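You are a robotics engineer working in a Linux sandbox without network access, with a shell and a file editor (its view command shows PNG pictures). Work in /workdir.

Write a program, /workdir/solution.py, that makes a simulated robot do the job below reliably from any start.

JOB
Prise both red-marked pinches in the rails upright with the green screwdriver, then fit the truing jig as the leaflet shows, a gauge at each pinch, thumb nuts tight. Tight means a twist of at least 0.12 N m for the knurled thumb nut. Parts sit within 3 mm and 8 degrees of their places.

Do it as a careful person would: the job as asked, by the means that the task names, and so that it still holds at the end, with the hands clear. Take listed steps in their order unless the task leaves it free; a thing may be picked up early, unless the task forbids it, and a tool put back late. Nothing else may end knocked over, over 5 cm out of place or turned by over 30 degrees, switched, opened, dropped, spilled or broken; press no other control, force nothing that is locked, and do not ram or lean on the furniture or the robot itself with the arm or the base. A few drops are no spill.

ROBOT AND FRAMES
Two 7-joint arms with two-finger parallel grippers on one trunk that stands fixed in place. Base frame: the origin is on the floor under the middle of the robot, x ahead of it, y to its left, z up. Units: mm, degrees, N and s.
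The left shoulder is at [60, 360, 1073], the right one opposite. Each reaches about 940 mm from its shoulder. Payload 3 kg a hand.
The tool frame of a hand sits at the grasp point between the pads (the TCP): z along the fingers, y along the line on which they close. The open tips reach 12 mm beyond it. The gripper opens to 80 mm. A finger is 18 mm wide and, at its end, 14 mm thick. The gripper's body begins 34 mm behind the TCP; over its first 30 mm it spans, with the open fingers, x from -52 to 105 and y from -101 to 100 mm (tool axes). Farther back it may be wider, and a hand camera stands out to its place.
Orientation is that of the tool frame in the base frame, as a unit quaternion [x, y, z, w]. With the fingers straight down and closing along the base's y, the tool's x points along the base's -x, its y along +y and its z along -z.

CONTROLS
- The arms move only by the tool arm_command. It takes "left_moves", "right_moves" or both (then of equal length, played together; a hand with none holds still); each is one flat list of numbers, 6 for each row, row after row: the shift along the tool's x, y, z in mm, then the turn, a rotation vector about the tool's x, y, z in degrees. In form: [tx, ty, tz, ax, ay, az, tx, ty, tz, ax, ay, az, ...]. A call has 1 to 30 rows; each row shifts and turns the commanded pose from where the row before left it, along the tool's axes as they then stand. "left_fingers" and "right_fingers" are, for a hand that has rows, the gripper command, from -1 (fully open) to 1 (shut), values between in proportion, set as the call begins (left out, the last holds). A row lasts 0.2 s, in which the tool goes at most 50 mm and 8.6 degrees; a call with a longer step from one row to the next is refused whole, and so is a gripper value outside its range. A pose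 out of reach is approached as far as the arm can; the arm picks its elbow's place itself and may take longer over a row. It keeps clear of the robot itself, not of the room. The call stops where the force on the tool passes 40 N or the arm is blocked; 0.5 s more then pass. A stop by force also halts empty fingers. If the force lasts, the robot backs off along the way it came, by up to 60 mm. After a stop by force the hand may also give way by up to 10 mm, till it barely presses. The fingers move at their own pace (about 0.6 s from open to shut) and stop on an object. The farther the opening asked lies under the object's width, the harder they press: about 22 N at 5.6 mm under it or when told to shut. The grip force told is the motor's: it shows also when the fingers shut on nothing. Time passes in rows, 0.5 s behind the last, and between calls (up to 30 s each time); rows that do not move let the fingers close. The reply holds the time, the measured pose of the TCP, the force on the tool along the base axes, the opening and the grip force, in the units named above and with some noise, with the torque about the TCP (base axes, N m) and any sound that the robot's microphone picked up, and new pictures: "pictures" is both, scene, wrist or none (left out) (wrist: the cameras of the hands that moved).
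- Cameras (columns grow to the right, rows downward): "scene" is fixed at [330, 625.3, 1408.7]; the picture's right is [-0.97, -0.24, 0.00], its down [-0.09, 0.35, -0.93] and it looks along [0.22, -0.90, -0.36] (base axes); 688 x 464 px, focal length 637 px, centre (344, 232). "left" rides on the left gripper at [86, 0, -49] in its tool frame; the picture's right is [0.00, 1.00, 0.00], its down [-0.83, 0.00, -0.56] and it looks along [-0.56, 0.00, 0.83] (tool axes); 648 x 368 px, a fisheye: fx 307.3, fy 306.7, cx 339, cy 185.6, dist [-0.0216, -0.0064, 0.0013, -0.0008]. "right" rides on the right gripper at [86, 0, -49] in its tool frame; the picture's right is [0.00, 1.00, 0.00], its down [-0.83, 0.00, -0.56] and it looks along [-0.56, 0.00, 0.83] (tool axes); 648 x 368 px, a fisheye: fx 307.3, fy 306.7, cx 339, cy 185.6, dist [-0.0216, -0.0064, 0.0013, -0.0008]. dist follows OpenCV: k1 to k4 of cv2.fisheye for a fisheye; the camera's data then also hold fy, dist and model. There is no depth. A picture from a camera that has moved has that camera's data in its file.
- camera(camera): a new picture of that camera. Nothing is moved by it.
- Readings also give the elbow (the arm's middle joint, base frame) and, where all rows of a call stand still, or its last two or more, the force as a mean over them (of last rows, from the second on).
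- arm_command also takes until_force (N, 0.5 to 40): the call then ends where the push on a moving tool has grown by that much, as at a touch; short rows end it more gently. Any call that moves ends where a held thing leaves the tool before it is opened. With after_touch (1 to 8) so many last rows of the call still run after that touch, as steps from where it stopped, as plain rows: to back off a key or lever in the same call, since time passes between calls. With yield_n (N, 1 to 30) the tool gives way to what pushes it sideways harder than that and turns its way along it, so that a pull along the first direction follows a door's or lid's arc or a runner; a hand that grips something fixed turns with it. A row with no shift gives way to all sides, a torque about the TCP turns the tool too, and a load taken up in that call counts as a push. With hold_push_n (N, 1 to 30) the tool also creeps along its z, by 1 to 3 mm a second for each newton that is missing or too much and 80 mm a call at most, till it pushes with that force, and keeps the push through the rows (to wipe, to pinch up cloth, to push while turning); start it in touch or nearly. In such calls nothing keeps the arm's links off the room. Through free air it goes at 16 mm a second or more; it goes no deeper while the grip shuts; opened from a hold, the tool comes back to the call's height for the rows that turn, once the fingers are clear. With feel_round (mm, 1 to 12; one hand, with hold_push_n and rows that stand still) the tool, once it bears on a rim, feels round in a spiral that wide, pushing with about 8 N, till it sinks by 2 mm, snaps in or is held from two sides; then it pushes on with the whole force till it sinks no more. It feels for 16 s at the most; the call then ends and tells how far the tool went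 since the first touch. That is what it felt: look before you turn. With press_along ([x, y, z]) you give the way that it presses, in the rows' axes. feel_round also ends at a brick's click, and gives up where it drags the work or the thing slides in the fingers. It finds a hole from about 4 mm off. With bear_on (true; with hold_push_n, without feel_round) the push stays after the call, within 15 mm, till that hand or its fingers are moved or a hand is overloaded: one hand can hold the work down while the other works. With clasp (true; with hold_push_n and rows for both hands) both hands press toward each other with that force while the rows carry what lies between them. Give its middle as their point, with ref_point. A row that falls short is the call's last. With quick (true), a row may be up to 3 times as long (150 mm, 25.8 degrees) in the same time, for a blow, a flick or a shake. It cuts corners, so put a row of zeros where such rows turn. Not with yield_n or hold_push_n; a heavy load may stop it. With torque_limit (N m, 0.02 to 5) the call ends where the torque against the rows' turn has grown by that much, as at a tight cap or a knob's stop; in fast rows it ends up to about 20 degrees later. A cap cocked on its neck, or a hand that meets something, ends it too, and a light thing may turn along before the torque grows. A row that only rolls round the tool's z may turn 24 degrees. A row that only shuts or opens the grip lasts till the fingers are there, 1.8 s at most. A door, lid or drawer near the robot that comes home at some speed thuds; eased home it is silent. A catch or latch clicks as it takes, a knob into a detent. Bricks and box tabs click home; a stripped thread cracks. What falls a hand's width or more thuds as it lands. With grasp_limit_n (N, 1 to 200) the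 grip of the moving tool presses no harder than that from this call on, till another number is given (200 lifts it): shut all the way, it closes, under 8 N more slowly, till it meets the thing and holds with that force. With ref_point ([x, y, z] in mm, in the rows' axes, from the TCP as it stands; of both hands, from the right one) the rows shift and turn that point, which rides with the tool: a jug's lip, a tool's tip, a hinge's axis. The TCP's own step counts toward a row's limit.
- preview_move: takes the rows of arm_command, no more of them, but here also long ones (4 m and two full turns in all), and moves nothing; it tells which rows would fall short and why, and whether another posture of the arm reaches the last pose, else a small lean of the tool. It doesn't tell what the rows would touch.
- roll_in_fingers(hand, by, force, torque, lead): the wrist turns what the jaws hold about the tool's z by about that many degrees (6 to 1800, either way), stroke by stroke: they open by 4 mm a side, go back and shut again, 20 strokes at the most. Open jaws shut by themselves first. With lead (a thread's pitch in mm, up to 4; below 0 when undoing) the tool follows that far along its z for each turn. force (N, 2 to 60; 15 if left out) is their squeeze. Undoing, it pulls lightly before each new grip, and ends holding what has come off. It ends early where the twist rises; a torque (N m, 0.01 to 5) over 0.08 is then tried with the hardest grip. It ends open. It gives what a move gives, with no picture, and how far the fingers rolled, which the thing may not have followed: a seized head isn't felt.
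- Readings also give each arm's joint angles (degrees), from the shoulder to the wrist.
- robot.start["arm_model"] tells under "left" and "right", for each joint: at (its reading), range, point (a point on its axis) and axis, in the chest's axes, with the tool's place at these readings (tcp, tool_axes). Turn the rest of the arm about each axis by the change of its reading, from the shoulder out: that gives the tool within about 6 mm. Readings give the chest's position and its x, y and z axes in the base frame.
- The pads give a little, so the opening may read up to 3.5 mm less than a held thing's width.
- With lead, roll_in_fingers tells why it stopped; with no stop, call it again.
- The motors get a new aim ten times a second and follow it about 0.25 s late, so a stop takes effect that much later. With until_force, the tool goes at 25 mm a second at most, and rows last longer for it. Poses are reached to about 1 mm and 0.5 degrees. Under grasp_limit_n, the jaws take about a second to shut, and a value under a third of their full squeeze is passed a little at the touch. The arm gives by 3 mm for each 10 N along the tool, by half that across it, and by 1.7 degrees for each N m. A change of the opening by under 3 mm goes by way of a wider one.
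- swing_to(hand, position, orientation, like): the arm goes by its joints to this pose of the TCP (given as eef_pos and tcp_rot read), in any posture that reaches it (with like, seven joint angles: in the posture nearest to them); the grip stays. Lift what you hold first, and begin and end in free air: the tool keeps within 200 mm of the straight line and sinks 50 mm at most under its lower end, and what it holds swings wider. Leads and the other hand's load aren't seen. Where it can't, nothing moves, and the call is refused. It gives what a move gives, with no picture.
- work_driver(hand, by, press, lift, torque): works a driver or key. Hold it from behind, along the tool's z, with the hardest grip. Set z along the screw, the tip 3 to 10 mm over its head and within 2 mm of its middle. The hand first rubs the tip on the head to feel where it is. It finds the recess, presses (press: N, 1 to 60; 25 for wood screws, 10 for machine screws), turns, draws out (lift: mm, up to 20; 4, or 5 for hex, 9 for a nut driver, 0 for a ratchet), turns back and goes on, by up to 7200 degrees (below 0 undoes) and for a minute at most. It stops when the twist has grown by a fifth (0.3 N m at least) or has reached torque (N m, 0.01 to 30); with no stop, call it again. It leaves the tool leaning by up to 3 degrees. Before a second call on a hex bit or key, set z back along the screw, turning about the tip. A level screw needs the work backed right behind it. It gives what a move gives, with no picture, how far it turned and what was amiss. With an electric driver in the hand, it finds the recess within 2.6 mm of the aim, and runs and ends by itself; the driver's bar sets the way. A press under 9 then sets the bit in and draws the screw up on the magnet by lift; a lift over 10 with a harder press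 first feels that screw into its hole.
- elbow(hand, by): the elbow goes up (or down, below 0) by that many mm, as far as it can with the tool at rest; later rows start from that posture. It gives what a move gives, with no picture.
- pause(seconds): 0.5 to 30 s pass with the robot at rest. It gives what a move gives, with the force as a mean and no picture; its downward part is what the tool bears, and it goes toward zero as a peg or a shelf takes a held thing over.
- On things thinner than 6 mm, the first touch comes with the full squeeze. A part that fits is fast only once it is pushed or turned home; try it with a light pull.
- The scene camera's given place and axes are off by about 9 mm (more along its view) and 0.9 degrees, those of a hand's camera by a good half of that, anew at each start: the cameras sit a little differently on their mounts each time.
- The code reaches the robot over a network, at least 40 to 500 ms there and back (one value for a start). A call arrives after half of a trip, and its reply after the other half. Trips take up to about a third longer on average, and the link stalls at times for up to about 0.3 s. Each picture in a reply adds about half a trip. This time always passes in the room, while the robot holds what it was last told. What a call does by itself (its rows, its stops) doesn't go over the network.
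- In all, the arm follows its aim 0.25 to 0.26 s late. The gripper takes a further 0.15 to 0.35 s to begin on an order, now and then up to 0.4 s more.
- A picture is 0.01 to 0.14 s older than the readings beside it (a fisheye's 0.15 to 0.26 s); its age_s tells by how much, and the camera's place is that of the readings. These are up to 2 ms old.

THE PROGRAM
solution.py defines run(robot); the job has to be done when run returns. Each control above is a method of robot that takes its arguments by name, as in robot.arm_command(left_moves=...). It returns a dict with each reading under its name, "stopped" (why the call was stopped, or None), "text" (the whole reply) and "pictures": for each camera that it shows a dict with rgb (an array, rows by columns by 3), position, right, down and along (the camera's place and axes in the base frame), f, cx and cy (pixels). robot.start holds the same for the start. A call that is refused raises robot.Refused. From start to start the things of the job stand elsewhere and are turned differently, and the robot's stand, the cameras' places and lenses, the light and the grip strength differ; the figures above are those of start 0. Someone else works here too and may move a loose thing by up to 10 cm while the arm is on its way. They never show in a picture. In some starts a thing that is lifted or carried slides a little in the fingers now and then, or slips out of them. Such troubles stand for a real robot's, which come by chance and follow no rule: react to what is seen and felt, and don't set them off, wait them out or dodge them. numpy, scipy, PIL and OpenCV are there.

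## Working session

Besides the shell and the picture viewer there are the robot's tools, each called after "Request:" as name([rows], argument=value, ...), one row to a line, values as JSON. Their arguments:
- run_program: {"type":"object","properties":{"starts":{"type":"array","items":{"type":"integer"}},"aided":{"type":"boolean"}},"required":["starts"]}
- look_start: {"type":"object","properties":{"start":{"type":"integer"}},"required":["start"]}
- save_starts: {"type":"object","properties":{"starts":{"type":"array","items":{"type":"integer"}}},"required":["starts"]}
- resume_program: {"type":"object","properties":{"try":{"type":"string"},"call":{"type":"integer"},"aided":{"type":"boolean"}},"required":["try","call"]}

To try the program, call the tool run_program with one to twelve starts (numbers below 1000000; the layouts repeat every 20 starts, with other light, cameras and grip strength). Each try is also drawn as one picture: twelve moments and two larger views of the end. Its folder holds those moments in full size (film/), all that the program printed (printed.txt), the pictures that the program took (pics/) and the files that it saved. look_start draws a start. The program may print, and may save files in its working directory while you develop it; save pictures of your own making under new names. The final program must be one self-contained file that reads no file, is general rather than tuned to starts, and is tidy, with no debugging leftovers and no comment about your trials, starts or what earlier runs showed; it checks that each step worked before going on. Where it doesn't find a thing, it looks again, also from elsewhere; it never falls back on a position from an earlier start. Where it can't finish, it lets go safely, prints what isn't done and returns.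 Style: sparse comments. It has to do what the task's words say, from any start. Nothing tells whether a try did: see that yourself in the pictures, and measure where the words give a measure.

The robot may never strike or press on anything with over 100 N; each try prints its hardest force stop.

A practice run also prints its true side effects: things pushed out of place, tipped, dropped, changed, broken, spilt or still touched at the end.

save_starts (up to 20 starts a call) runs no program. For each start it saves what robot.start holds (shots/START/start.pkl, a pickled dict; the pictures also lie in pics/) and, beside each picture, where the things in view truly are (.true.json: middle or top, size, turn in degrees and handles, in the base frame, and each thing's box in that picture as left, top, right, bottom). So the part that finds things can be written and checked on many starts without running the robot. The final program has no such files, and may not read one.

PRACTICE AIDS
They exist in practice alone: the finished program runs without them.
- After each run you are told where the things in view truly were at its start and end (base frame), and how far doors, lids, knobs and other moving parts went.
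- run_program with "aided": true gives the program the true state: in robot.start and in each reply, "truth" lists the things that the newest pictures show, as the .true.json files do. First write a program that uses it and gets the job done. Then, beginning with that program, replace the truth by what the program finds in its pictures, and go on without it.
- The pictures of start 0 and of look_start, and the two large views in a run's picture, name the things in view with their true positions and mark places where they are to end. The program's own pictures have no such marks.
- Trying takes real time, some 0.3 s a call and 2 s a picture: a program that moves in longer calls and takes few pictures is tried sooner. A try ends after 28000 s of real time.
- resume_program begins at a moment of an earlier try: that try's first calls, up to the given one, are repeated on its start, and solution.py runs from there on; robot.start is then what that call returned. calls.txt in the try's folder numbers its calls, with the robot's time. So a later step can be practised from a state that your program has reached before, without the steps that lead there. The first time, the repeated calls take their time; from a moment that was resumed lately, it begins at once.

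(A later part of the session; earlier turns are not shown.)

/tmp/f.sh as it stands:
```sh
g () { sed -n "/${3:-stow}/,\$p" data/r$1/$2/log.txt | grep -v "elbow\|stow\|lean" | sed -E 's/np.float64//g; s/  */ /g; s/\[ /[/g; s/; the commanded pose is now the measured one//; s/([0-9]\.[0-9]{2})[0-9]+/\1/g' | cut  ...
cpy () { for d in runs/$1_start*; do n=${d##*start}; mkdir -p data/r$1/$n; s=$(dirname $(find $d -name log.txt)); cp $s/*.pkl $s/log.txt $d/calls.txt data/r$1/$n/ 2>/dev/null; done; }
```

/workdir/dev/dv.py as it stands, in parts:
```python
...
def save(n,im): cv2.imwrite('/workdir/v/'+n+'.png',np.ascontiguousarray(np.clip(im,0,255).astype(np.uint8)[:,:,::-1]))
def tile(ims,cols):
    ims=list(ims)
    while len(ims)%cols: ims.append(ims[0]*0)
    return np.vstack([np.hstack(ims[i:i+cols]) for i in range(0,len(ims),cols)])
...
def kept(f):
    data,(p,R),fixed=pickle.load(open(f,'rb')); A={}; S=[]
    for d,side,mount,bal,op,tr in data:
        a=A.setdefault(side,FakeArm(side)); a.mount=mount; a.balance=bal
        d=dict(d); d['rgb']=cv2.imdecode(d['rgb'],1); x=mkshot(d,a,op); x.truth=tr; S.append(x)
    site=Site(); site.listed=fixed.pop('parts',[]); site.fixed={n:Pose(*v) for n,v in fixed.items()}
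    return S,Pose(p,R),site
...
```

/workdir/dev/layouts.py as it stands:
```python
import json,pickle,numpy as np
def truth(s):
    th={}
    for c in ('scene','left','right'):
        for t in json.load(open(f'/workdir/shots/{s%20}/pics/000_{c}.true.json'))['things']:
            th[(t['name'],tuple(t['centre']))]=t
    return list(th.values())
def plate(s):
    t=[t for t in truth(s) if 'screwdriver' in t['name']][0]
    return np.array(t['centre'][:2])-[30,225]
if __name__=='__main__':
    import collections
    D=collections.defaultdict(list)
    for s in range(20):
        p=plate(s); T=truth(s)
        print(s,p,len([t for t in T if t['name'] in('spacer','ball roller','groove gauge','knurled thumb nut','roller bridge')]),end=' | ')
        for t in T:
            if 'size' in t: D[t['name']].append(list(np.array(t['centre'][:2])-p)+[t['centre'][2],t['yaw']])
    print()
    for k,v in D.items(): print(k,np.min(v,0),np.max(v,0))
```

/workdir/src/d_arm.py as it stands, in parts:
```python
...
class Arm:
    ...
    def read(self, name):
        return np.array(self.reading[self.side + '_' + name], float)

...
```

View /workdir/data/r024/100/film.png

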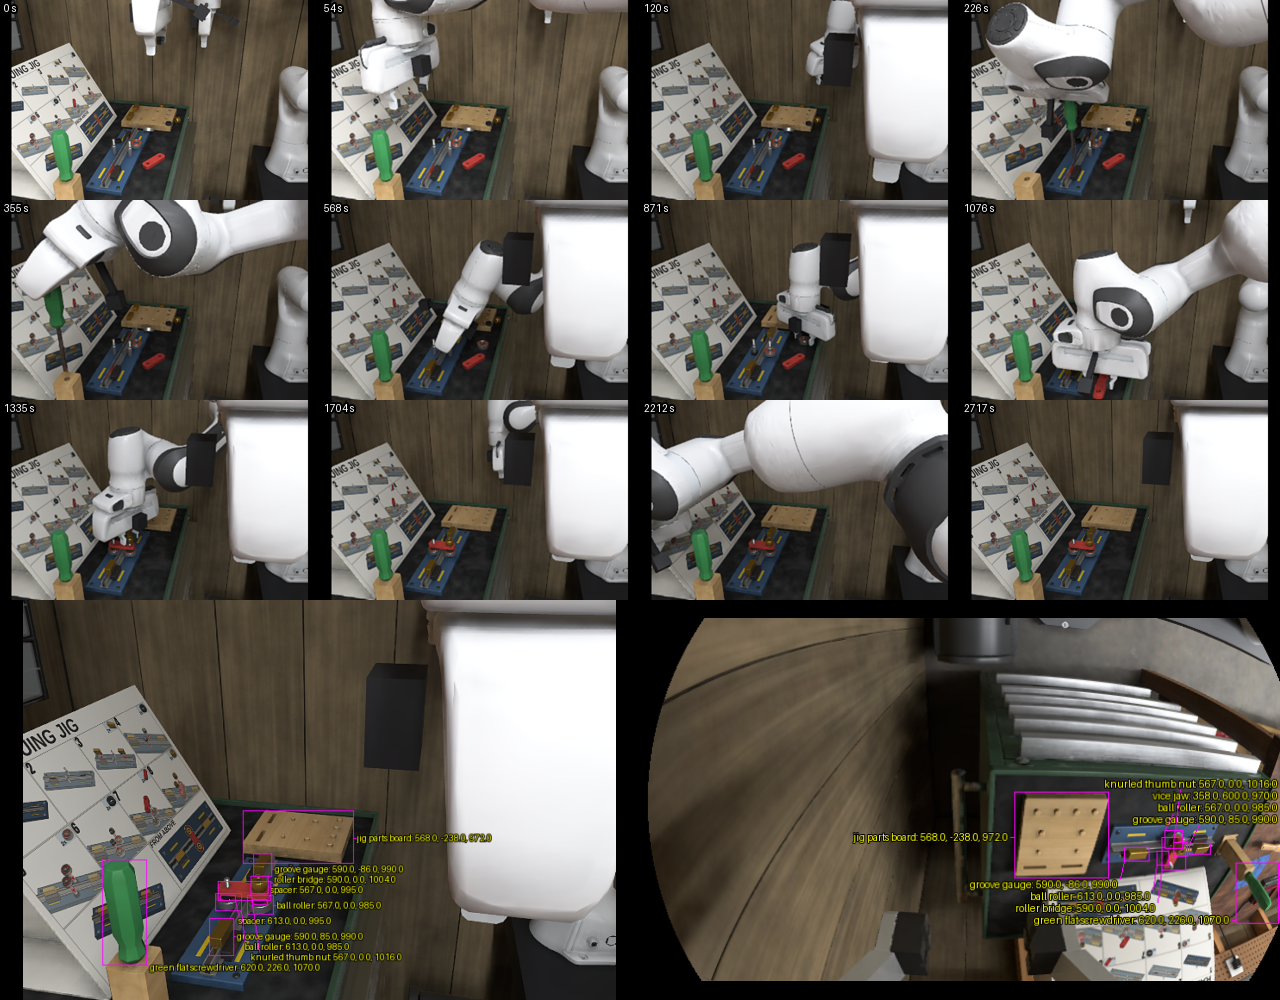

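```bash
cd /workdir; cat dev/dv.py; cat dev/t43.py; ls runs/024_start100 runs/024_start100/film; ls runs/024_start100/pics | head; ls runs/024_start100/pics | wc -l; grep -n "12[34][0-9]\.[0-9]" data/r024/100/calls.txt | cut -c1-200 | head -30
```

```text
import sys,pickle,glob,time; sys.path.insert(0,'/workdir/dev')
import numpy as np
np.set_printoptions(suppress=True,linewidth=200,precision=2)
for f in sorted(glob.glob('/workdir/src/[a-y]_*.py')): exec(compile(open(f).read(),f,'exec'),globals())
MOUNT=np.array([[0,1,0],[-.8266,0,-.5629],[-.5629,0,.8266]]).T
class FakeArm:
    def __init__(s,side): s.side=side; s.mount=np.zeros(6); s.opening=40; s.balance=np.ones(3,np.float32)
def mkshot(d,arm,opening=40):
    R=np.array([d['right'],d['down'],d['along']]).T@MOUNT.T
    arm.tool=Pose(np.array(d['position'])-R@LENS,R); arm.opening=opening
    return Shot(d,arm)
def save(n,im): cv2.imwrite('/workdir/v/'+n+'.png',np.ascontiguousarray(np.clip(im,0,255).astype(np.uint8)[:,:,::-1]))
def tile(ims,cols):
    ims=list(ims)
    while len(ims)%cols: ims.append(ims[0]*0)
    return np.vstack([np.hstack(ims[i:i+cols]) for i in range(0,len(ims),cols)])
def top(shot,frame,x0,x1,y0,y1,z,s,g=0):
    xs=np.arange(x1,x0,-1/s); ys=np.arange(y1,y0,-1/s)
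    im=np.clip(shot.plan(shot.rgb,frame,xs,ys,z),0,255).astype(np.uint8)
    if g:
        for x in range(int(np.ceil(x0/g))*g,int(x1)+1,g):
            r=int(round((x1-x)*s)); cv2.line(im,(0,r),(8,r),(0,255,255)); cv2.putText(im,str(x),(9,r+4),0,.35,(0,255,255))
            for y in range(int(np.ceil(y0/g))*g,int(y1)+1,g):
                c=int(round((y1-y)*s)); im[max(r-1,0):r+1,max(c-1,0):c+1]=(0,255,255)
        for y in range(int(np.ceil(y0/g))*g,int(y1)+1,g):
            c=int(round((y1-y)*s)); cv2.putText(im,str(y),(c-12,12),0,.35,(0,255,255))
    return im
import layouts,os
def dataset(s,cal=True):
    D,T=pickle.load(open(f'/workdir/data/d{s}.pkl','rb'))
    A={h:FakeArm(h) for h in('left','right')}; S=[]
    for t,h,d,tr in D:
        d=dict(d); d['rgb']=cv2.imdecode(d['rgb'],1); x=mkshot(d,A[h],80); x.tag=t; x.truth=tr; S.append(x)
    o=np.r_[layouts.plate(s),972]; f=f'/workdir/data/cal{s}.pkl'
    if not cal: return S,Pose(o),T
    if not os.path.exists(f):
        plate,ok=calibrate([x for x in S if x.tag in('over','cal','sur')],Pose(o))
        print(s,ok,plate.p-o,round(heading(plate.R[:,0]),2),A['left'].mount,A['right'].mount)
        pickle.dump((plate.p,plate.R,A['left'].mount,A['right'].mount),open(f,'wb'))
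    p,R,A['left'].mount,A['right'].mount=pickle.load(open(f,'rb'))
    for x in S: x.remount()
    for a in A.values(): balance_colours(a,[x for x in S if x.tag=='cal'],Pose(p,R))
    return S,Pose(p-[0,0,.8],R),T
SETS=sorted(int(f.split('/d')[-1][:-4]) for f in glob.glob('/workdir/data/d[0-9]*.pkl'))
def kept(f):
    data,(p,R),fixed=pickle.load(open(f,'rb')); A={}; S=[]
    for d,side,mount,bal,op,tr in data:
        a=A.setdefault(side,FakeArm(side)); a.mount=mount; a.balance=bal
        d=dict(d); d['rgb']=cv2.imdecode(d['rgb'],1); x=mkshot(d,a,op); x.truth=tr; S.append(x)
    site=Site(); site.listed=fixed.pop('parts',[]); site.fixed={n:Pose(*v) for n,v in fixed.items()}
    return S,Pose(p,R),site
def overlay(shot,shape,pose,centre,half,zoom,gamma=1.0,dots=True):
    c=shot.project(np.array([centre]))[0]
    M=np.array([[zoom,0,(half-c[0])*zoom],[0,zoom,(half-c[1])*zoom]])
    im=cv2.warpAffine((255*(shot.rgb/255.)**gamma).astype(np.uint8),M,(int(2*half*zoom),)*2,flags=cv2.INTER_CUBIC)
    if shape is not None and dots:
        P,T,A,B,r=np.split(shape.lines,[3,6,9,12],axis=1); e=pose.local(shot.eye.p)
        a,b=((e-P)*A).sum(1)>0,((e-P)*B).sum(1)>0
        for u in shot.project(pose(P[np.where(r[:,0]>0,a^b,a|b)]))@M[:,:2].T+M[:,2]: cv2.circle(im,tuple(np.int32(u+.5)),1,(255,0,255),-1)
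    return im
exec(open('/workdir/dev/dv.py').read())
S,pose,site=kept(sys.argv[1]); kind=globals()[sys.argv[2]]
p=fit_part(site,kind,pose.p,S,9); print(p.score,site.misfit(p),site.plate.local(p.pose.p),p.pose.R[:,2],[np.round(kind.shape.fit(p.pose.p[None],p.pose.R[None],[s]),2).ravel() for s in S])
save('a',tile([overlay(s,kind.shape,p.pose,p.pose.p,45,3.5,0.7,d) for d in (0,1) for s in S[:3]],3))
for s in S:
    hsv=cv2.cvtColor(cv2.GaussianBlur(s.rgb * s.arm.balance, (0, 0), 0.6), cv2.COLOR_RGB2HSV)
    for c,rows in kind.shape.faces.items():
        e=p.pose.local(s.eye.p); vis=((e-rows[:,:3])*rows[:,3:6]).sum(1)>0; uv=s.project(p.pose(rows[vis,:3]))
        v=sample(hsv,uv); print(c,(sample(s.colour(c),uv)/25.5).round().astype(int)[:12],'h',v[:12,0].round().astype(int),'s',(v[:12,1]*10).round().astype(int),'v',v[:12,2].round().astype(int))
print(s.arm.balance)
runs/024_start100:
calls.txt
driver001.pkl
driver002.pkl
film
film.png
forget007.pkl
log.txt
pics
printed.txt
search005.pkl
search006.pkl
search008.pkl
search009.pkl
search010.pkl
search011.pkl
search012.pkl
search013.pkl
search014.pkl
search015.pkl
search016.pkl
site004.pkl
solution.py
stand003.pkl

runs/024_start100/film:
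00_0s.png
01_54s.png
02_120s.png
03_226s.png
04_355s.png
05_568s.png
06_871s.png
07_1076s.png
08_1335s.png
09_1704s.png
10_2212s.png
11_2717s.png
000_left.json
000_left.png
000_right.json
000_right.png
000_scene.json
000_scene.png
002_right.json
002_right.png
006_left.json
006_left.png
812
702:702 1230.5 s arm_command
703:703 1232.1 s arm_command
704:704 1234.1 s arm_command
705:705 1236.4 s arm_command
706:706 1239.2 s preview_move
707:707 1245.3 s arm_command
708:708 1246.1 s arm_command
709:709 1246.5 s preview_move
710:710 1248.4 s arm_command
711:711 1248.5 s camera
712:712 1249.1 s preview_move
```

```bash
cd /workdir; cat > /tmp/a.py <<'E'
exec(open('/workdir/dev/dv.py').read())
for f in sorted(glob.glob('data/r024/100/*00[5-9].pkl')+glob.glob('data/r024/100/*01?.pkl')):
    S,pose,site=kept(f)
    print(f,len(S),{(t['name'],tuple(np.round(t['centre']))) for s in S for t in s.truth if 'nut' in t['name']})
S,pose,site=kept('data/r024/100/search006.pkl')
save('a',tile([s.rgb for s in S[:6]],2))
E
python3 /tmp/a.py; sed -n 690,716p data/r024/100/calls.txt; ls runs/024_start100/pics | awk -F_ '$1>690 && $1<730'
```

```text
data/r024/100/forget007.pkl 3 {('knurled thumb nut', (np.float64(97.0), np.float64(-5.0), np.float64(147.0))), ('knurled thumb nut', (np.float64(547.0), np.float64(-338.0), np.float64(967.0)))}
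data/r024/100/search005.pkl 3 {('knurled thumb nut', (np.float64(97.0), np.float64(-5.0), np.float64(147.0))), ('knurled thumb nut', (np.float64(547.0), np.float64(-338.0), np.float64(967.0)))}
data/r024/100/search006.pkl 7 {('knurled thumb nut', (np.float64(97.0), np.float64(-5.0), np.float64(147.0))), ('knurled thumb nut', (np.float64(547.0), np.float64(-338.0), np.float64(967.0)))}
data/r024/100/search008.pkl 25 {('knurled thumb nut', (np.float64(567.0), np.float64(0.0), np.float64(1016.0))), ('knurled thumb nut', (np.float64(97.0), np.float64(-5.0), np.float64(147.0)))}
data/r024/100/search009.pkl 25 {('knurled thumb nut', (np.float64(567.0), np.float64(0.0), np.float64(1016.0))), ('knurled thumb nut', (np.float64(97.0), np.float64(-5.0), np.float64(147.0)))}
data/r024/100/search010.pkl 36 {('knurled thumb nut', (np.float64(567.0), np.float64(0.0), np.float64(1016.0))), ('knurled thumb nut', (np.float64(97.0), np.float64(-5.0), np.float64(147.0)))}
data/r024/100/search011.pkl 25 {('knurled thumb nut', (np.float64(567.0), np.float64(0.0), np.float64(1016.0))), ('knurled thumb nut', (np.float64(97.0), np.float64(-5.0), np.float64(147.0)))}
data/r024/100/search012.pkl 25 {('knurled thumb nut', (np.float64(567.0), np.float64(0.0), np.float64(1016.0))), ('knurled thumb nut', (np.float64(97.0), np.float64(-5.0), np.float64(147.0)))}
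data/r024/100/search013.pkl 36 {('knurled thumb nut', (np.float64(567.0), np.float64(0.0), np.float64(1016.0))), ('knurled thumb nut', (np.float64(97.0), np.float64(-5.0), np.float64(147.0)))}
data/r024/100/search014.pkl 25 {('knurled thumb nut', (np.float64(567.0), np.float64(0.0), np.float64(1016.0))), ('knurled thumb nut', (np.float64(97.0), np.float64(-5.0), np.float64(147.0)))}
data/r024/100/search015.pkl 25 {('knurled thumb nut', (np.float64(567.0), np.float64(0.0), np.float64(1016.0))), ('knurled thumb nut', (np.float64(97.0), np.float64(-5.0), np.float64(147.0)))}
data/r024/100/search016.pkl 36 {('knurled thumb nut', (np.float64(567.0), np.float64(0.0), np.float64(1016.0))), ('knurled thumb nut', (np.float64(97.0), np.float64(-5.0), np.float64(147.0)))}
690 1209.7 s camera
691 1210.4 s preview_move
692 1213.5 s arm_command
693 1213.6 s camera
694 1214.2 s preview_move
695 1215.8 s arm_command
696 1215.9 s camera
697 1220.6 s arm_command
698 1220.9 s preview_move
699 1226.2 s arm_command
700 1226.3 s camera
701 1228.5 s arm_command
702 1230.5 s arm_command
703 1232.1 s arm_command
704 1234.1 s arm_command
705 1236.4 s arm_command
706 1239.2 s preview_move
707 1245.3 s arm_command
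708 1246.1 s arm_command
709 1246.5 s preview_move
710 1248.4 s arm_command
711 1248.5 s camera
712 1249.1 s preview_move
713 1251.4 s arm_command
714 1251.5 s camera
715 1252.1 s preview_move
716 1254.1 s arm_command
692_left.json
692_left.png
695_left.json
695_left.png
701_right.json
701_right.png
704_right.json
704_right.png
707_right.json
707_right.png
721_right.json
721_right.png
724_right.json
724_right.png
727_right.json
727_right.png
```

View /workdir/v/a.png

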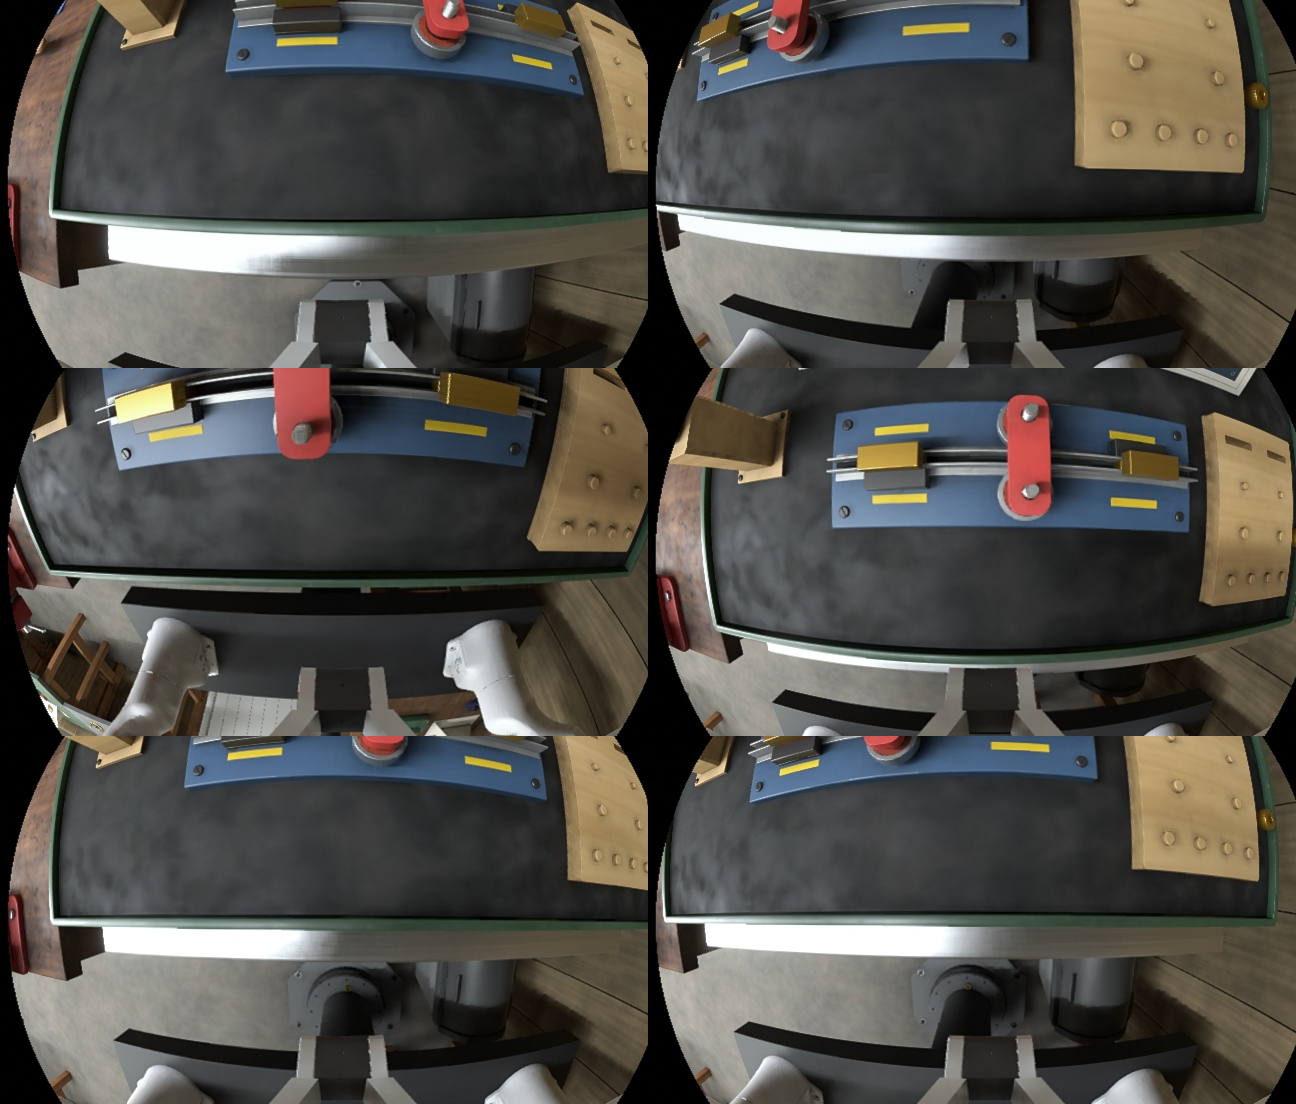

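```bash
cd /workdir; . /tmp/f.sh; grep -v "elbow\|lean" data/r024/117/log.txt | sed -E 's/np.float64//g; s/  */ /g; s/\[ /[/g; s/; the commanded pose is now the measured one//' | grep -v "^ File\|^ ~\|^ yield\|^ to_do" | cut -c1-170 | sed -n '18,140p'
```

```text
 161 spacer [-84.9 65.1 -8. ] 0 0.62 TRUE[-0.3 0.2 -0. ] t0 
 161 spacer [46.1 -257.6 11. ] 0 0.56 TRUE[-0. 0. -0.] t0 
 161 spacer [18.2 43. 6.1] 11 0.56 TRUE[-0.3 0.4 -0.1] t10 
 161 spacer [18.7 -15.4 5.5] 11 0.33 TRUE[0.2 -0.2 0.5] t9 
 197 driver grip 15
 235 driver 3 0.47 [-0. -0.4 2.1] [-0.1 -0.1 -0. ] 
 244 floor [-0.3 56.8 5.1] True
 252 wedged [2.9 84.4 7.8] True
 282 !! left stopped in row 13 (left hand): the held thing left the tool [346.4 336.4 1287.4] [3.8 -45.6 -0.3 126.7 1.8 98.5 -9.5]
 288 pinch 1 3.6 104 [-0.6 86.5 146.6] {'near': -1.4, 'far ': 18.0}
 307 in stand? -0.54 [2.2 0.2 160.5] 
 372 lying? [-3.8 294.1 8. ] 0.32 [10.7 289.2 3. ] [1. 0.1 0. ]
 372 lying? [55.9 289.1 8. ] 0.39 [10.5 289.3 4. ] [1. 0.1 -0. ]
 372 lying? [-43.6 284.1 8. ] 0.39 [10.5 289.3 4. ] [1. 0.1 -0. ]
 372 lying? [259.9 214.2 68. ] 0.39 [10.5 289.3 4. ] [1. 0.1 -0. ]
 372 lying? [259.9 274. 68. ] 0.39 [10.5 289.3 4. ] [1. 0.1 -0. ]
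 372 lying? [50.7 -284.1 87. ] 0.39 [10.5 289.3 4. ] [1. 0.1 -0. ]
 409 close 0.39 [10.1 289.1 2.8] [1. 0.1 -0. ] TRUE[0.9 0.3 -1.1] t135 
 409 lift driver None
 424 inspect bridge left [-58.5 172.5 -7.5] 0 0.83 TRUE[-0.8 -0.2 -0.5] t0
 424 grasp left 6.1 [0. 0. 0. 6.9] [-9. 0. 9.5] 36.0 False
 433 hover 0.84 [0.4 -0.1 0. ]
 444 picked -0.5 23.6 [-8.4 0. 9.2]
 450 set down [-97.7 3.2 -7.3] 0 0 [-0.2 -0.9 0.2]
 465 in stand? -0.51 [-1.8 3.2 247.4] 
 527 lying? [-23.7 284.1 8. ] 0.28 [9.6 288.9 3.3] [1. 0.1 0. ]
 527 lying? [26.1 289.1 33. ] 0.28 [9.6 288.9 3.3] [1. 0.1 0. ]
 527 lying? [279.8 294. 68. ] 0.28 [9.6 288.9 3.3] [1. 0.1 0. ]
 527 lying? [50.7 -284.1 87. ] 0.28 [9.6 288.9 3.3] [1. 0.1 0. ]
 551 close 0.4 [9.9 289.1 3.2] [1. 0.1 -0. ] TRUE[1.1 0.2 -1.4] t135 
 551 lift driver None
 576 inspect spacer right [18.4 43.2 6.2] 9 0.44 TRUE[-0.5 0.2 -0.2] t10
 576 grasp left 14.8 [-4.1 29.7 0. 7.9] [-0. -0. 11.2] 31.96997314282583 False
 601 hover 0.64 [-0.2 -0. 0. ]
 612 picked 0.5 18.1 [0.3 0. 11.9]
 621 set down [-96.7 123.7 -7.8] 21 1 [0.7 -0.5 0.1]
 636 in stand? -0.49 [0. 2.7 234.1] 
 702 lying? [-23.7 284.1 8. ] 0.29 [9.8 289. 2.6] [1. 0.1 -0. ]
 702 lying? [36. 289.1 33. ] 0.29 [9.8 289. 2.6] [1. 0.1 -0. ]
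 702 lying? [279.8 294. 68. ] 0.34 [234.3 327.7 30.5] [1. -0. -0.3]
 702 lying? [50.7 -284.1 87. ] 0.34 [234.3 327.7 30.5] [1. -0. -0.3]
 738 close -0.28 [234.6 325. 24.8] [1. 0.1 -0.3] TRUE[-225.5 -35.8 -37. ] t135 
 810 lying? [-8.8 279.1 33. ] -0.06 [11.3 286.9 15.5] [-0.9 -0.2 0.3]
 810 lying? [55.9 289.1 8. ] -0.06 [22.5 289.1 8.4] [-1. -0.1 0.2]
 810 lying? [175.3 259.1 68. ] -0.06 [22.5 289.1 8.4] [-1. -0.1 0.2]
 810 Traceback (most recent call last):
 arm = hold_driver(bench, True)
 find_driver(bench, bench.use(driver_arm(bench)))
 raise Trouble('the screwdriver slipped from the hand and was not found')
<run_path>.Trouble: the screwdriver slipped from the hand and was not found

 838 in stand? -0.53 [6.1 -2.4 157.8] 
 908 lying? [-8.8 294.1 8. ] 0.3 [10.4 289.2 2.1] [1. 0.1 -0. ]
 908 lying? [50.9 289.1 8. ] 0.4 [10.1 289. 3.5] [1. 0.1 -0. ]
 908 lying? [259.9 234.2 68. ] 0.4 [10.1 289. 3.5] [1. 0.1 -0. ]
 908 lying? [-53.5 284.1 68. ] 0.4 [10.1 289. 3.5] [1. 0.1 -0. ]
 908 lying? [279.8 199.3 33. ] 0.4 [10.1 289. 3.5] [1. 0.1 -0. ]
 908 lying? [279.8 269. 33. ] 0.4 [10.1 289. 3.5] [1. 0.1 -0. ]
 908 lying? [50.7 -284.1 87. ] 0.4 [10.1 289. 3.5] [1. 0.1 -0. ]
 949 close 0.38 [9.9 288.9 3.2] [1. 0.1 -0. ] TRUE[1.1 0.4 -1.3] t135 
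 949 lift driver None
 962 inspect spacer left [-96.8 123.7 -8. ] 0 0.6 TRUE[-0.4 -0.3 -0. ] t0
 962 grasp left 4.8 [0. 0. 0. -60.] [0. 0. 9.5] 31.966304635175337 False
 968 hover 0.56 [0.1 -0.6 0. ]
 980 picked -0.0 19.0 [-0.4 0. 9.5]
 988 set down [-98. -129. -8.] 0 0 [-0.4 -1.1 -0. ]
1004 in stand? -0.53 [-0.4 -3.1 156.9] 
1067 lying? [-23.7 284.1 8. ] 0.31 [10.8 289.4 2.8] [1. 0.1 0. ]
1067 lying? [36. 289.1 33. ] 0.31 [10.8 289.4 2.8] [1. 0.1 0. ]
1067 lying? [45.7 -284.1 87. ] 0.31 [10.8 289.4 2.8] [1. 0.1 0. ]
1094 close 0.39 [10. 289. 3.3] [1. 0.1 -0. ] TRUE[1. 0.2 -1.7] t135 
1094 lift driver None
1106 inspect spacer left [-84.9 65.3 -8. ] 0 0.64 TRUE[-0.3 0.1 -0. ] t0
1106 grasp left 4.9 [0. 0. 0. -0.] [0. 0. 9.5] 31.952600310428195 False
1114 hover 0.64 [0.1 -0.1 0. ]
1126 picked -0.1 18.6 [-0.2 0. 9.4]
1133 set down [-97.8 64.2 -8.1] 0 1 [-0.2 0.1 -0.2]
1148 in stand? -0.51 [-2.2 2.5 242.5] 
1214 lying? [-23.7 284.1 8. ] 0.26 [10. 288.9 2.9] [1. 0.1 -0. ]
1214 lying? [36. 289.1 33. ] 0.26 [10. 288.9 2.9] [1. 0.1 -0. ]
1214 lying? [279.8 294. 68. ] 0.26 [10. 288.9 2.9] [1. 0.1 -0. ]
1214 lying? [50.7 -284.1 87. ] 0.26 [10. 288.9 2.9] [1. 0.1 -0. ]
1244 close 0.41 [10.1 288.9 3.4] [1. 0.1 -0. ] TRUE[0.9 0.4 -1.5] t135 
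1244 lift driver None
1258 inspect spacer left [-97.9 64. -8. ] 0 0.61 TRUE[-0.2 0.3 -0. ] t0
1258 grasp left 4.7 [0. 0. 0. -90.] [-0. -0. 9.5] 31.94339776105138 False
1264 hover 0.62 [0.2 -0.6 0. ]
1275 picked 0.4 18.0 [-1. -0. 10.1]
1282 set down [-96.7 88.1 -7.9] 0 0 [0.8 0. 0.1]
1298 in stand? -0.49 [-2.4 1.3 234.7] 
1360 lying? [-33.6 279.1 8. ] 0.36 [10.2 288.9 3.2] [1. 0.1 0. ]
1360 lying? [36. 289.1 33. ] 0.36 [10.2 288.9 3.2] [1. 0.1 0. ]
1360 lying? [279.8 264.1 33. ] 0.36 [10.2 288.9 3.2] [1. 0.1 0. ]
1360 lying? [279.8 209.2 33. ] 0.36 [10.2 288.9 3.2] [1. 0.1 0. ]
1360 lying? [50.7 -284.1 87. ] 0.36 [10.2 288.9 3.2] [1. 0.1 0. ]
1395 close 0.39 [9.9 288.9 3.3] [1. 0.1 -0. ] TRUE[1.1 0.4 -1.5] t135 
1395 lift driver None
1410 inspect spacer left [-95.8 88.2 -8. ] 0 0.63 TRUE[-0.4 0.2 -0. ] t0
1410 grasp left 4.4 [0. 0. 0. -90.] [0. 0. 9.5] 31.968688125777796 False
1416 hover 0.59 [-0.2 -0.1 0. ]
1426 picked -0.5 18.2 [-0.4 -0. 9.1]
1433 set down [-96.2 112.1 -8. ] 0 0 [1.3 0. -0. ]
1451 in stand? -0.5 [-2.2 1.8 234.5] 
1514 lying? [-8.8 294.1 8. ] 0.34 [10. 289. 2.7] [1. 0.1 0. ]
1514 lying? [36. 289.1 33. ] 0.34 [10. 289. 2.7] [1. 0.1 0. ]
1514 lying? [279.8 269. 33. ] 0.34 [10. 289. 2.7] [1. 0.1 0. ]
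1514 lying? [279.8 214.2 33. ] 0.34 [10. 289. 2.7] [1. 0.1 0. ]
1514 lying? [45.7 -284.1 87. ] 0.34 [10. 289. 2.7] [1. 0.1 0. ]
1549 close 0.39 [9.8 289. 3.2] [1. 0.1 -0. ] TRUE[1.2 0.3 -1.4] t135 
1549 lift driver None
1563 inspect spacer left [-95.8 112.2 -8. ] 0 0.58 TRUE[-0.4 0.1 -0. ] t0
1563 grasp left 4.7 [0. 0. 0. -60.] [-0. -0. 9.5] 31.961006558783943 False
1569 hover 0.53 [-0.2 -0.2 0. ]
1580 picked 0.1 18.5 [-0.1 -0. 9.5]
1587 set down [-97.5 136.2 -8. ] 0 0 [0. 0.1 -0. ]
1602 in stand? -0.51 [-3.6 1.4 236.9] 
1667 lying? [-33.6 279.1 8. ] 0.29 [9.5 288.8 3.1] [1. 0.1 0. ]
1667 lying? [6.2 284.1 33. ] 0.3 [9.4 288.9 3.9] [1. 0.1 0. ]
1667 lying? [46. 289.1 8. ] 0.3 [9.4 288.9 3.9] [1. 0.1 0. ]
1667 lying? [115.6 289. 68. ] 0.3 [9.4 288.9 3.9] [1. 0.1 0. ]
1667 lying? [50.7 -284.1 87. ] 0.3 [9.4 288.9 3.9] [1. 0.1 0. ]
1700 close 0.38 [10.1 289. 2.9] [1. 0.1 -0. ] TRUE[0.9 0.4 -1.1] t135 
1700 lift driver None
```

View /workdir/data/r024/117/film.png

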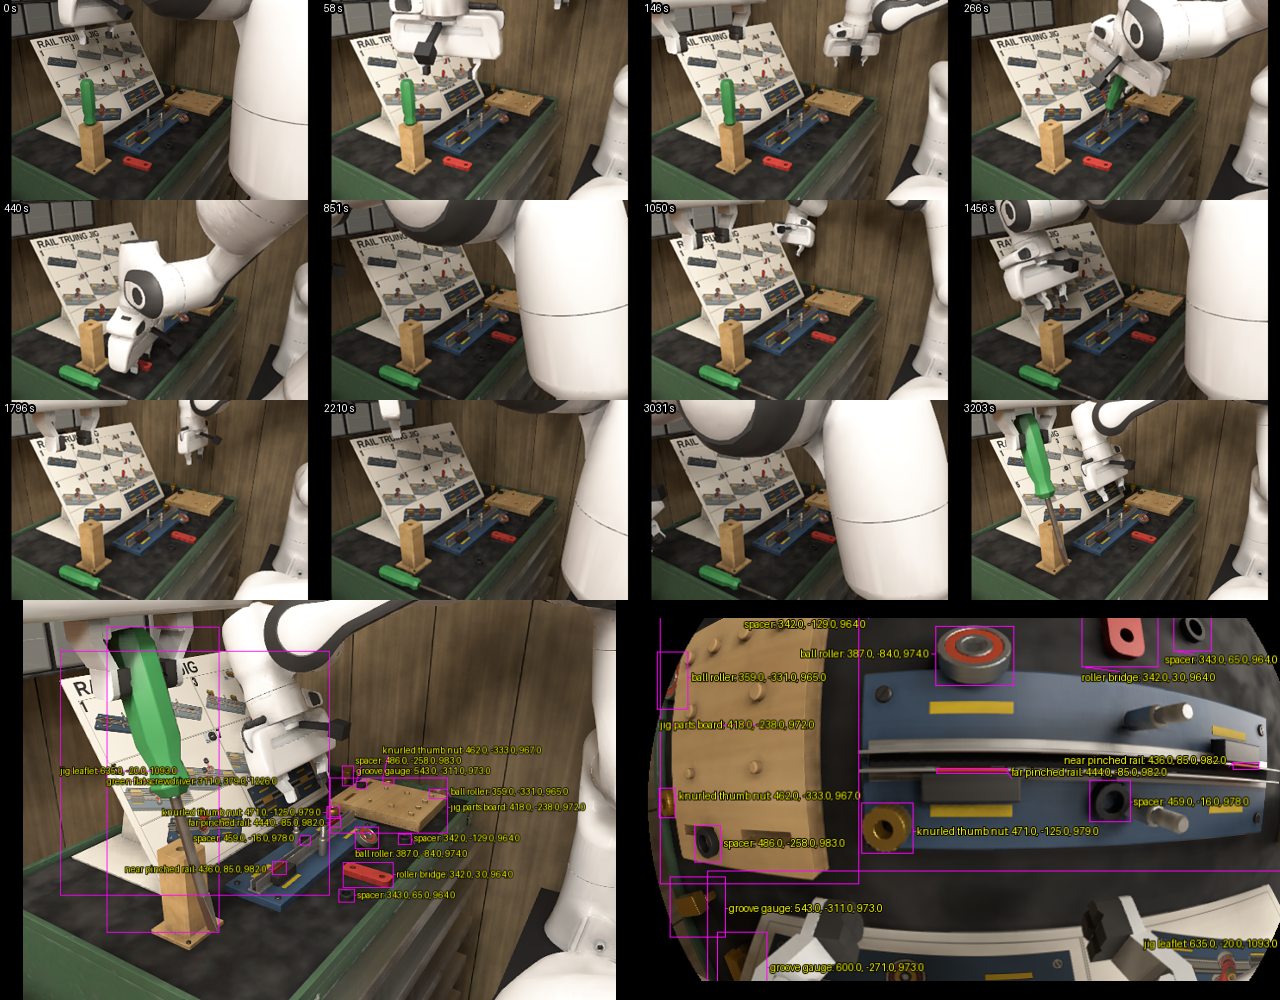

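```bash
cd /workdir; f(){ grep -v "lean" data/r024/$1/log.txt | sed -E 's/np.float64//g; s/  */ /g; s/\[ /[/g; s/; the commanded pose is now the measured one//' | grep -v "^ File\|^ ~\|^ yield\|^ to_do" | cut -c1-190; }; f 118 | grep -n "bridge" | head -8; f 118 | sed -n '/inspect bridge/,$p' | head -60
```

```text
16: 148 bridge [-51.8 266.2 -7.5] 0 0.8 TRUE[-0.4 -0.7 -0.4] t0 
145:1078 inspect bridge left [-51.9 265.8 -7.5] 0 0.67 TRUE[-0.4 -0.4 -0.4] t0
183:<run_path>.Trouble: there was no free place for the bridge
221:1275 search bridge 25 [] 
230:1395 search bridge 25 [] 
262:1582 search bridge 36 [] 
266:<run_path>.Trouble: a bridge was not found
297:1720 search bridge 25 [] 
1078 inspect bridge left [-51.9 265.8 -7.5] 0 0.67 TRUE[-0.4 -0.4 -0.4] t0
1078 grasp left 10.5 [-8.9 -4.6 0. -62.5] [-0. -0. 10.7] 36.000000000000014 False
1084 elbow left [133.3 503.4 1357.3] [79.2 460.3 1383.4] [-103.1 29.9 149. 154.7 -50. 57.7 -70.8] None
1092 hover 0.85 [0.3 -0.5 0. ]
1104 picked 0.5 23.4 [-0.1 -0. 11.6]
1104 elbow left [39.4 573.9 1319.2] [-12.1 480.5 1367.2] [-134.8 38.3 154.4 161.9 -13.4 46.3 -30.4] None
1104 no route left [-99.1 77.9 29. ] [-7.1 -7.1 0. -45. ] 0 [-134.8 38.3 154.4 161.9 -13.4 46.3 -30.4]
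1104 elbow left [-11.6 482.8 1367.2] [-24.4 454.1 1373.7] [-142.9 36.4 163.2 162.1 -5.5 45.4 -36.3] None
1104 no route left [-53.3 266.9 328.2] [-8.6 -4.8 0. -62.7] 0 [-142.9 36.4 163.2 162.1 -5.5 45.4 -36.3]
1104 elbow left [-24.5 454. 1374.3] [-24.4 454.1 1373.7] [-142.9 36.4 163.2 162.1 -5.6 45.4 -36.3] None
1104 no route left [-67.6 307.6 328.2] [-8.6 -4.8 0. -62.7] 0 [-142.9 36.4 163.2 162.1 -5.6 45.4 -36.3]
1104 elbow left [-24.5 454. 1374.3] [-24.4 454.1 1373.7] [-142.9 36.4 163.2 162.1 -5.6 45.4 -36.3] None
1104 no route left [-81.8 348.3 328.2] [-8.6 -4.8 0. -62.7] 0 [-142.9 36.4 163.2 162.1 -5.6 45.4 -36.3]
1120 unwind left False [-116.2 45.3 154.4 122.2 -15.2 90.4 -20.4] None
1120 elbow left [15.8 530.5 1348.3] [-26.4 483.8 1363.8] [-133.1 40.9 163.6 122.6 -6.3 88.3 -29.5] None
1120 no route left [-99.7 4.3 29. ] [0. -10. 0. 0.] 0 [-133.1 40.9 163.6 122.6 -6.3 88.3 -29.5]
1120 elbow left [-23.6 483.5 1363.8] [-23. 484.8 1363.8] [-133. 41. 163.5 122.6 -6.3 88.3 -29.4] None
1127 unwind left False [-131.4 41.4 162.5 122.7 -7.2 88.4 -28.6] None
1127 elbow left [-20.6 489.1 1362.2] [-19.4 491.8 1360.5] [-131.4 41.3 162.5 122.7 -7.2 88.4 -28.6] None
1127 no route left [-99.7 40.3 29. ] [0. -10. 0. -0.] 0 [-131.4 41.3 162.5 122.7 -7.2 88.4 -28.6]
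1127 elbow left [-20.3 488.7 1362.5] [-19.4 491.8 1360.5] [-131.4 41.3 162.5 122.7 -7.2 88.4 -28.6] None
1133 unwind left False [-129.7 41.7 161.6 122.7 -8. 88.5 -27.7] None
1133 elbow left [-17. 493.6 1361.1] [-15.6 494. 1363.9] [-129.7 41.7 161.6 122.7 -8. 88.5 -27.7] None
1133 no route left [-99.1 5.9 29. ] [-7.1 -7.1 0. -45. ] 0 [-129.7 41.7 161.6 122.7 -8. 88.5 -27.7]
1133 elbow left [-17. 493.6 1361.1] [-15.6 494. 1363.9] [-129.7 41.7 161.6 122.7 -8. 88.5 -27.7] None
1139 unwind left False [-127.5 42.3 160.3 122.5 -9.2 88.9 -26.6] None
1139 elbow left [-12.5 500.2 1359.1] [-13.7 498.9 1360.6] [-127.5 42.3 160.3 122.5 -9.2 88.9 -26.6] None
1139 no route left [-99.1 41.9 29. ] [-7.1 -7.1 0. -45. ] 0 [-127.5 42.3 160.3 122.5 -9.2 88.9 -26.6]
1139 elbow left [-12.5 500.2 1359.1] [-13.7 498.9 1360.6] [-127.5 42.3 160.3 122.5 -9.2 88.9 -26.6] None
1139 unwind left False [-127.5 42.3 160.3 122.5 -9.2 88.9 -26.6] None
1139 elbow left [-12.5 500.2 1359.1] [-13.7 498.9 1360.6] [-127.5 42.3 160.3 122.5 -9.2 88.9 -26.6] None
1139 no route left [-97.6 78.5 29. ] [-10. 0. 0. -90.] 0 [-127.5 42.3 160.3 122.5 -9.2 88.9 -26.6]
1139 elbow left [-12.5 500.2 1359.1] [-13.7 498.9 1360.6] [-127.5 42.3 160.3 122.5 -9.2 88.9 -26.6] None
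1139 unwind left False [-127.5 42.3 160.3 122.5 -9.2 88.9 -26.6] None
1139 Traceback (most recent call last):
 elif move(bench, min(blockers or loose, key=distance), place):
 set_down(bench, arm)
 raise Trouble('there was no free place for the %s' % arm.load.kind.name)
<run_path>.Trouble: there was no free place for the bridge

1139 elbow left [-12.5 500.2 1359.1] [-13.7 498.9 1360.6] [-127.5 42.3 160.3 122.5 -9.2 88.9 -26.6] None
1139 no route left [-99.7 4.3 29. ] [0. -10. 0. 0.] 0 [-127.5 42.3 160.3 122.5 -9.2 88.9 -26.6]
1139 elbow left [-12.5 500.2 1359.1] [-13.7 498.9 1360.6] [-127.5 42.3 160.3 122.5 -9.2 88.9 -26.6] None
1139 unwind left False [-127.5 42.3 160.3 122.5 -9.2 88.9 -26.6] None
1139 elbow left [-12.5 500.2 1359.1] [-13.7 498.9 1360.6] [-127.5 42.3 160.3 122.5 -9.2 88.9 -26.6] None
1139 no route left [-99.1 77.9 29. ] [-7.1 -7.1 0. -45. ] 0 [-127.5 42.3 160.3 122.5 -9.2 88.9 -26.6]
1139 elbow left [-12.5 500.2 1359.1] [-13.7 498.9 1360.6] [-127.5 42.3 160.3 122.5 -9.2 88.9 -26.6] None
1139 unwind left False [-127.5 42.3 160.3 122.5 -9.2 88.9 -26.6] None
1139 elbow left [-12.5 500.2 1359.1] [-13.7 498.9 1360.6] [-127.5 42.3 160.3 122.5 -9.2 88.9 -26.6] None
1139 no route left [-99.7 40.3 29. ] [0. -10. 0. -0.] 0 [-127.5 42.3 160.3 122.5 -9.2 88.9 -26.6]
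1139 elbow left [-12.5 500.2 1359.1] [-13.7 498.9 1360.6] [-127.5 42.3 160.3 122.5 -9.2 88.9 -26.6] None
1139 unwind left False [-127.5 42.3 160.3 122.5 -9.2 88.9 -26.6] None
1139 elbow left [-12.5 500.2 1359.1] [-13.7 498.9 1360.6] [-127.5 42.3 160.3 122.5 -9.2 88.9 -26.6] None
1139 no route left [-99.1 5.9 29. ] [-7.1 -7.1 0. -45. ] 0 [-127.5 42.3 160.3 122.5 -9.2 88.9 -26.6]
1139 elbow left [-12.5 500.2 1359.1] [-13.7 498.9 1360.6] [-127.5 42.3 160.3 122.5 -9.2 88.9 -26.6] None
1139 unwind left False [-127.5 42.3 160.3 122.5 -9.2 88.9 -26.6] None
1139 elbow left [-12.5 500.2 1359.1] [-13.7 498.9 1360.6] [-127.5 42.3 160.3 122.5 -9.2 88.9 -26.6] None
1139 no route left [-99.1 41.9 29. ] [-7.1 -7.1 0. -45. ] 0 [-127.5 42.3 160.3 122.5 -9.2 88.9 -26.6]
1139 elbow left [-12.5 500.2 1359.1] [-13.7 498.9 1360.6] [-127.5 42.3 160.3 122.5 -9.2 88.9 -26.6] None
1139 unwind left False [-127.5 42.3 160.3 122.5 -9.2 88.9 -26.6] None
```

```bash
cd /workdir; f(){ grep -v "lean\|elbow" data/r024/$1/log.txt | sed -E 's/np.float64//g; s/  */ /g; s/\[ /[/g; s/; the commanded pose is now the measured one//; s/([0-9]\.[0-9]{2})[0-9]+/\1/g' | grep -v "^ File\|^ ~\|^ yield\|^ to_do" | cut -c1-150; }; f 127 | wc -l;  f 127 | sed -n '/parts 1/,$p' | grep -v "hover\|load \|down\|feel\|roll \|stow" | head -130
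```

```text
156
 155 parts 11 shots 30
 155 bridge [-73.7 234.4 -7.5] 0 0.79 TRUE[-0.5 -0.5 -0.4] t0 
 155 roller [121.8 -292.6 -6.5] 0 0.67 TRUE[0.3 -0.4 -0.4] t0 
 155 roller [-71.1 24. -6.5] 0 0.63 TRUE[-0. -0.1 -0.4] t0 
 155 thumb nut [-77.2 -289.5 14.5] 0 0.46 TRUE[0.3 -0.7 -0.4] t0 
 155 gauge [72.2 -140. 8. ] 0 0.56 TRUE[-0.1 0. -0.4] t0 
 155 gauge [24.7 -296.5 14. ] 0 0.48 TRUE[0.5 -0.5 -0.4] t0 
 155 thumb nut [-58.7 -82. -1.4] 88 0.39 TRUE[-0.3 -0.1 0.5] t90 
 155 spacer [-87.8 -172.7 -8. ] 0 0.55 TRUE[-0.1 -0.4 0.1] t0 
 155 spacer [-112.2 -25.8 -8. ] 0 0.59 TRUE[0.1 -0.3 0.1] t0 
 155 spacer [22.5 84.9 4. ] 0 0.43 TRUE[-0.6 0.1 0.1] t0 
 155 spacer [-124.8 -331.6 -8. ] 0 0.35 TRUE[-0. -0.6 0.1] t0 
 191 driver grip 35
 239 driver 3 0.52 [0.6 -0.4 0.9] [-0. -0. -0.] 
 248 floor [0.9 58.2 4. ] True
 256 wedged [2.4 84.1 7.5] True
 291 pinch 1 3.7 108 [-25.8 84.3 140. ] {'near': -1.1, 'far ': 18.0}
 312 floor [-0.4 -57.9 1.7] True
 321 wedged [-2.5 -85.9 7.9] True
 357 pinch -1 3.7 100 [6.3 -82.4 142.2] {'far ': -1.4, 'near': -1.1}
 387 driver 3 0.55 [-0.4 0. 2.6] [0.1 0.2 0. ] 
 425 in stand? 0.26 [-0.2 0.8 154.5] 
 445 inspect gauge right [72.5 -140.4 8. ] 0 0.59 TRUE[-0.4 0.4 -0.4] t0
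 445 grasp right 5.7 [3.1 -9.5 0. 18. ] [0. 0. 5.9] 52.00 False
 465 picked -0.6 39.6 [0.7 -0. 5.5]
 487 inspect gauge right [-98.4 87.6 8. ] 0 0.58 TRUE[0.3 0.2 -0.4] t0
 487 grasp right 0.5 [0. 0. 0. 90.2] [0. 0. 7.2] 27.99 True
 505 picked 0.8 15.5 [-0.2 -0. 8. ]
 530 sits gauge 0.38 [-0.5 0.4 -0.6] 1.4 TRUE[0.2 -0.4 0.7] t0
 540 inspect gauge right [24.7 -296.6 14. ] 0 0.27 TRUE[0.4 -0.5 -0.4] t0
 540 grasp right 0.8 [0. 0. 0. 87.7] [0. 0. 7.2] 28.00 True
 566 picked 0.2 15.5 [-0.4 -0. 7.6]
 584 sits gauge 0.46 [0.8 -0. -0.3] 2.6 TRUE[-0.3 0.3 0.4] t0
 591 inspect spacer right [-112.1 -25.8 -8. ] 0 0.59 TRUE[0.1 -0.3 0.1] t0
 591 grasp right 0.4 [0. 0. 0. 0.] [0. -0. 9.5] 31.97 True
 609 picked -0.4 18.5 [0.1 -0. 9.3]
 619 !! right stopped in row 14 (right hand): the force on the tool passed its limit at 40 N (the readings are from after th [467.3 -50.6 985.7] [20.2
 632 sits spacer 0.34 [0.2 -0.5 0.4] 1.8 TRUE[-0.3 0.4 -0.3] t0
 642 inspect spacer right [22.2 84.6 4. ] 0 0.49 TRUE[-0.3 0.3 0.1] t0
 642 grasp right 11.9 [-2.6 9.7 0. 195. ] [-2.5 -0. 10.8] 31.96 False
 677 picked 0.0 17.9 [-1.7 -0. 10.8]
 698 inspect spacer right [-99.4 -25.5 -8. ] 0 0.59 TRUE[0.4 -0.6 0.1] t0
 698 grasp right 0.7 [0. 0. 0. 150.] [0. 0. 9.5] 31.97 True
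 717 picked -0.9 18.7 [0.4 0. 8.7]
 742 sits spacer 0.3 [0.4 0.1 0.7] 3.2 TRUE[-0.4 -0.2 -0.6] t0
 750 inspect roller right [-71.2 24. -6.5] 0 0.64 TRUE[0.1 -0.1 -0.4] t0
 750 grasp right 2.5 [0. 0. 0. 195.] [-0. 0. 8.7] 46.96 True
 772 picked -0.5 34.0 [-0.2 -0. 8.1]
 792 sits roller 0.38 [0.1 0. 0.5] 0.9 TRUE[-0.1 -0.1 -0.8] t0
 801 inspect roller right [121.8 -293.1 -6.5] 0 0.65 TRUE[0.4 0.2 -0.4] t0
 801 grasp right 1.2 [0. 0. 0. 90.] [-0. -0. 8.7] 46.97 True
 822 picked -0.3 34.1 [0.1 -0. 8.4]
 851 sits roller 0.42 [-0.5 0.2 0.1] 0.5 TRUE[0.5 -0.2 -0.5] t0
 858 inspect spacer right [-87.6 -172.7 -8. ] 0 0.58 TRUE[-0.3 -0.5 0.1] t0
 858 grasp right 0.8 [0. 0. 0. 90.] [0. -0. 9.5] 31.96 True
 874 inspect spacer right [-87.6 -172.9 -8. ] 0 0.55 TRUE[-0.3 -0.3 0.1] t0
 874 grasp right 0.8 [0. 0. 0. 90.] [0. 0. 9.5] 31.94 True
 892 picked 0.7 17.7 [-0.2 0. 10.4]
 921 sits spacer 0.34 [-0.2 -0.4 -0.1] 2.5 TRUE[0.2 0.3 0.2] t0
 934 inspect spacer right [-124.6 -331.6 -7.6] 2 0.52 TRUE[-0.2 -0.6 -0.3] t0
 934 no grasp 
 934 drag ('right', array([-14.5, 3.9, 0. , 75. ]), array([-1.1, -4.3, 18.3]), array([35.5, -6.3, 0. ]))
 956 dragged [35.9 -6.5 -0.8] [0. -0.2 6.7] None
 967 inspect spacer right [-88.5 -338.5 -8. ] 0 0.57 TRUE[-0.4 -0.6 0.1] t0
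 967 grasp right 1.4 [0. 0. 0. 90.] [-0. -0. 9.5] 31.96 True
 986 picked -0.5 18.0 [-0.3 -0. 9.1]
1013 sits spacer 0.35 [-0.2 0. -0.1] 2.5 TRUE[0.2 -0.1 0.2] t0
1030 inspect bridge left [-73.8 234.2 -7.5] 0 0.76 TRUE[-0.5 -0.3 -0.4] t0
1030 grasp left 7.9 [0. 0. 0. 6.3] [0. 0. 9.5] 80 False
1054 picked 0.3 71.8 [0.4 -0. 9.8]
1075 inspect bridge left [-98. 148.9 -6.8] 0 0.8 TRUE[-0.2 -0. -1.1] t0
1075 grasp left 0.7 [0. -0.2 0. -89.9] [-0. -0. 9.5] 36.00 True
1094 picked 0.5 23.6 [0. 0. 10.]
1119 sits bridge 0.4 [0.9 -0.2 1.3] 1.1 TRUE[0.1 0.1 -0.7] t0
1137 inspect thumb nut right [-59.1 -81.5 -1.4] 90 0.32 TRUE[0.1 -0.6 0.5] t90
1137 grasp right 9.2 [0.2 -20. 0. 0.5] [0. 0. 7.3] 33.95 False
1162 picked 0.1 20.5 [-1.1 0. 7.2]
1187 inspect thumb nut right [-98.8 6.8 -4.5] 0 0.47 TRUE[0.8 0.1 -0.4] t0
1187 grasp right 1.4 [0. -0. 0. 0.] [0. 0. 6.7] 33.97 True
1208 picked -0.1 21.5 [0.8 0. 6.6]
1386 twist 0.1 0.15 33.9
1389 twist 0.1 0.1 33.9
1391 twist 0.1 0.12 33.7
1393 twist 0.1 0.13 34.0
1413 twist -0.05 0.17 34.3
1426 sits thumb nut 0.31 [0.2 -0.3 1.1] 3.1 TRUE[-0.2 0.2 -0.5] t0
1434 inspect thumb nut right [-77.2 -289.5 14.5] 0 0.28 TRUE[0.4 -0.7 -0.4] t0
1434 grasp right 1.1 [0. 0. 0. 0.] [0. -0. 6.7] 33.94 True
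1455 picked -0.1 21.0 [-0.1 0. 6.5]
1655 twist 0.19 0.1 34.1
1657 twist 0.19 0.13 34.5
1659 twist 0.19 0.15 34.1
1661 twist 0.19 0.11 33.7
3201 end: real 3516 s, cpu 218 s, 128 pictures
```

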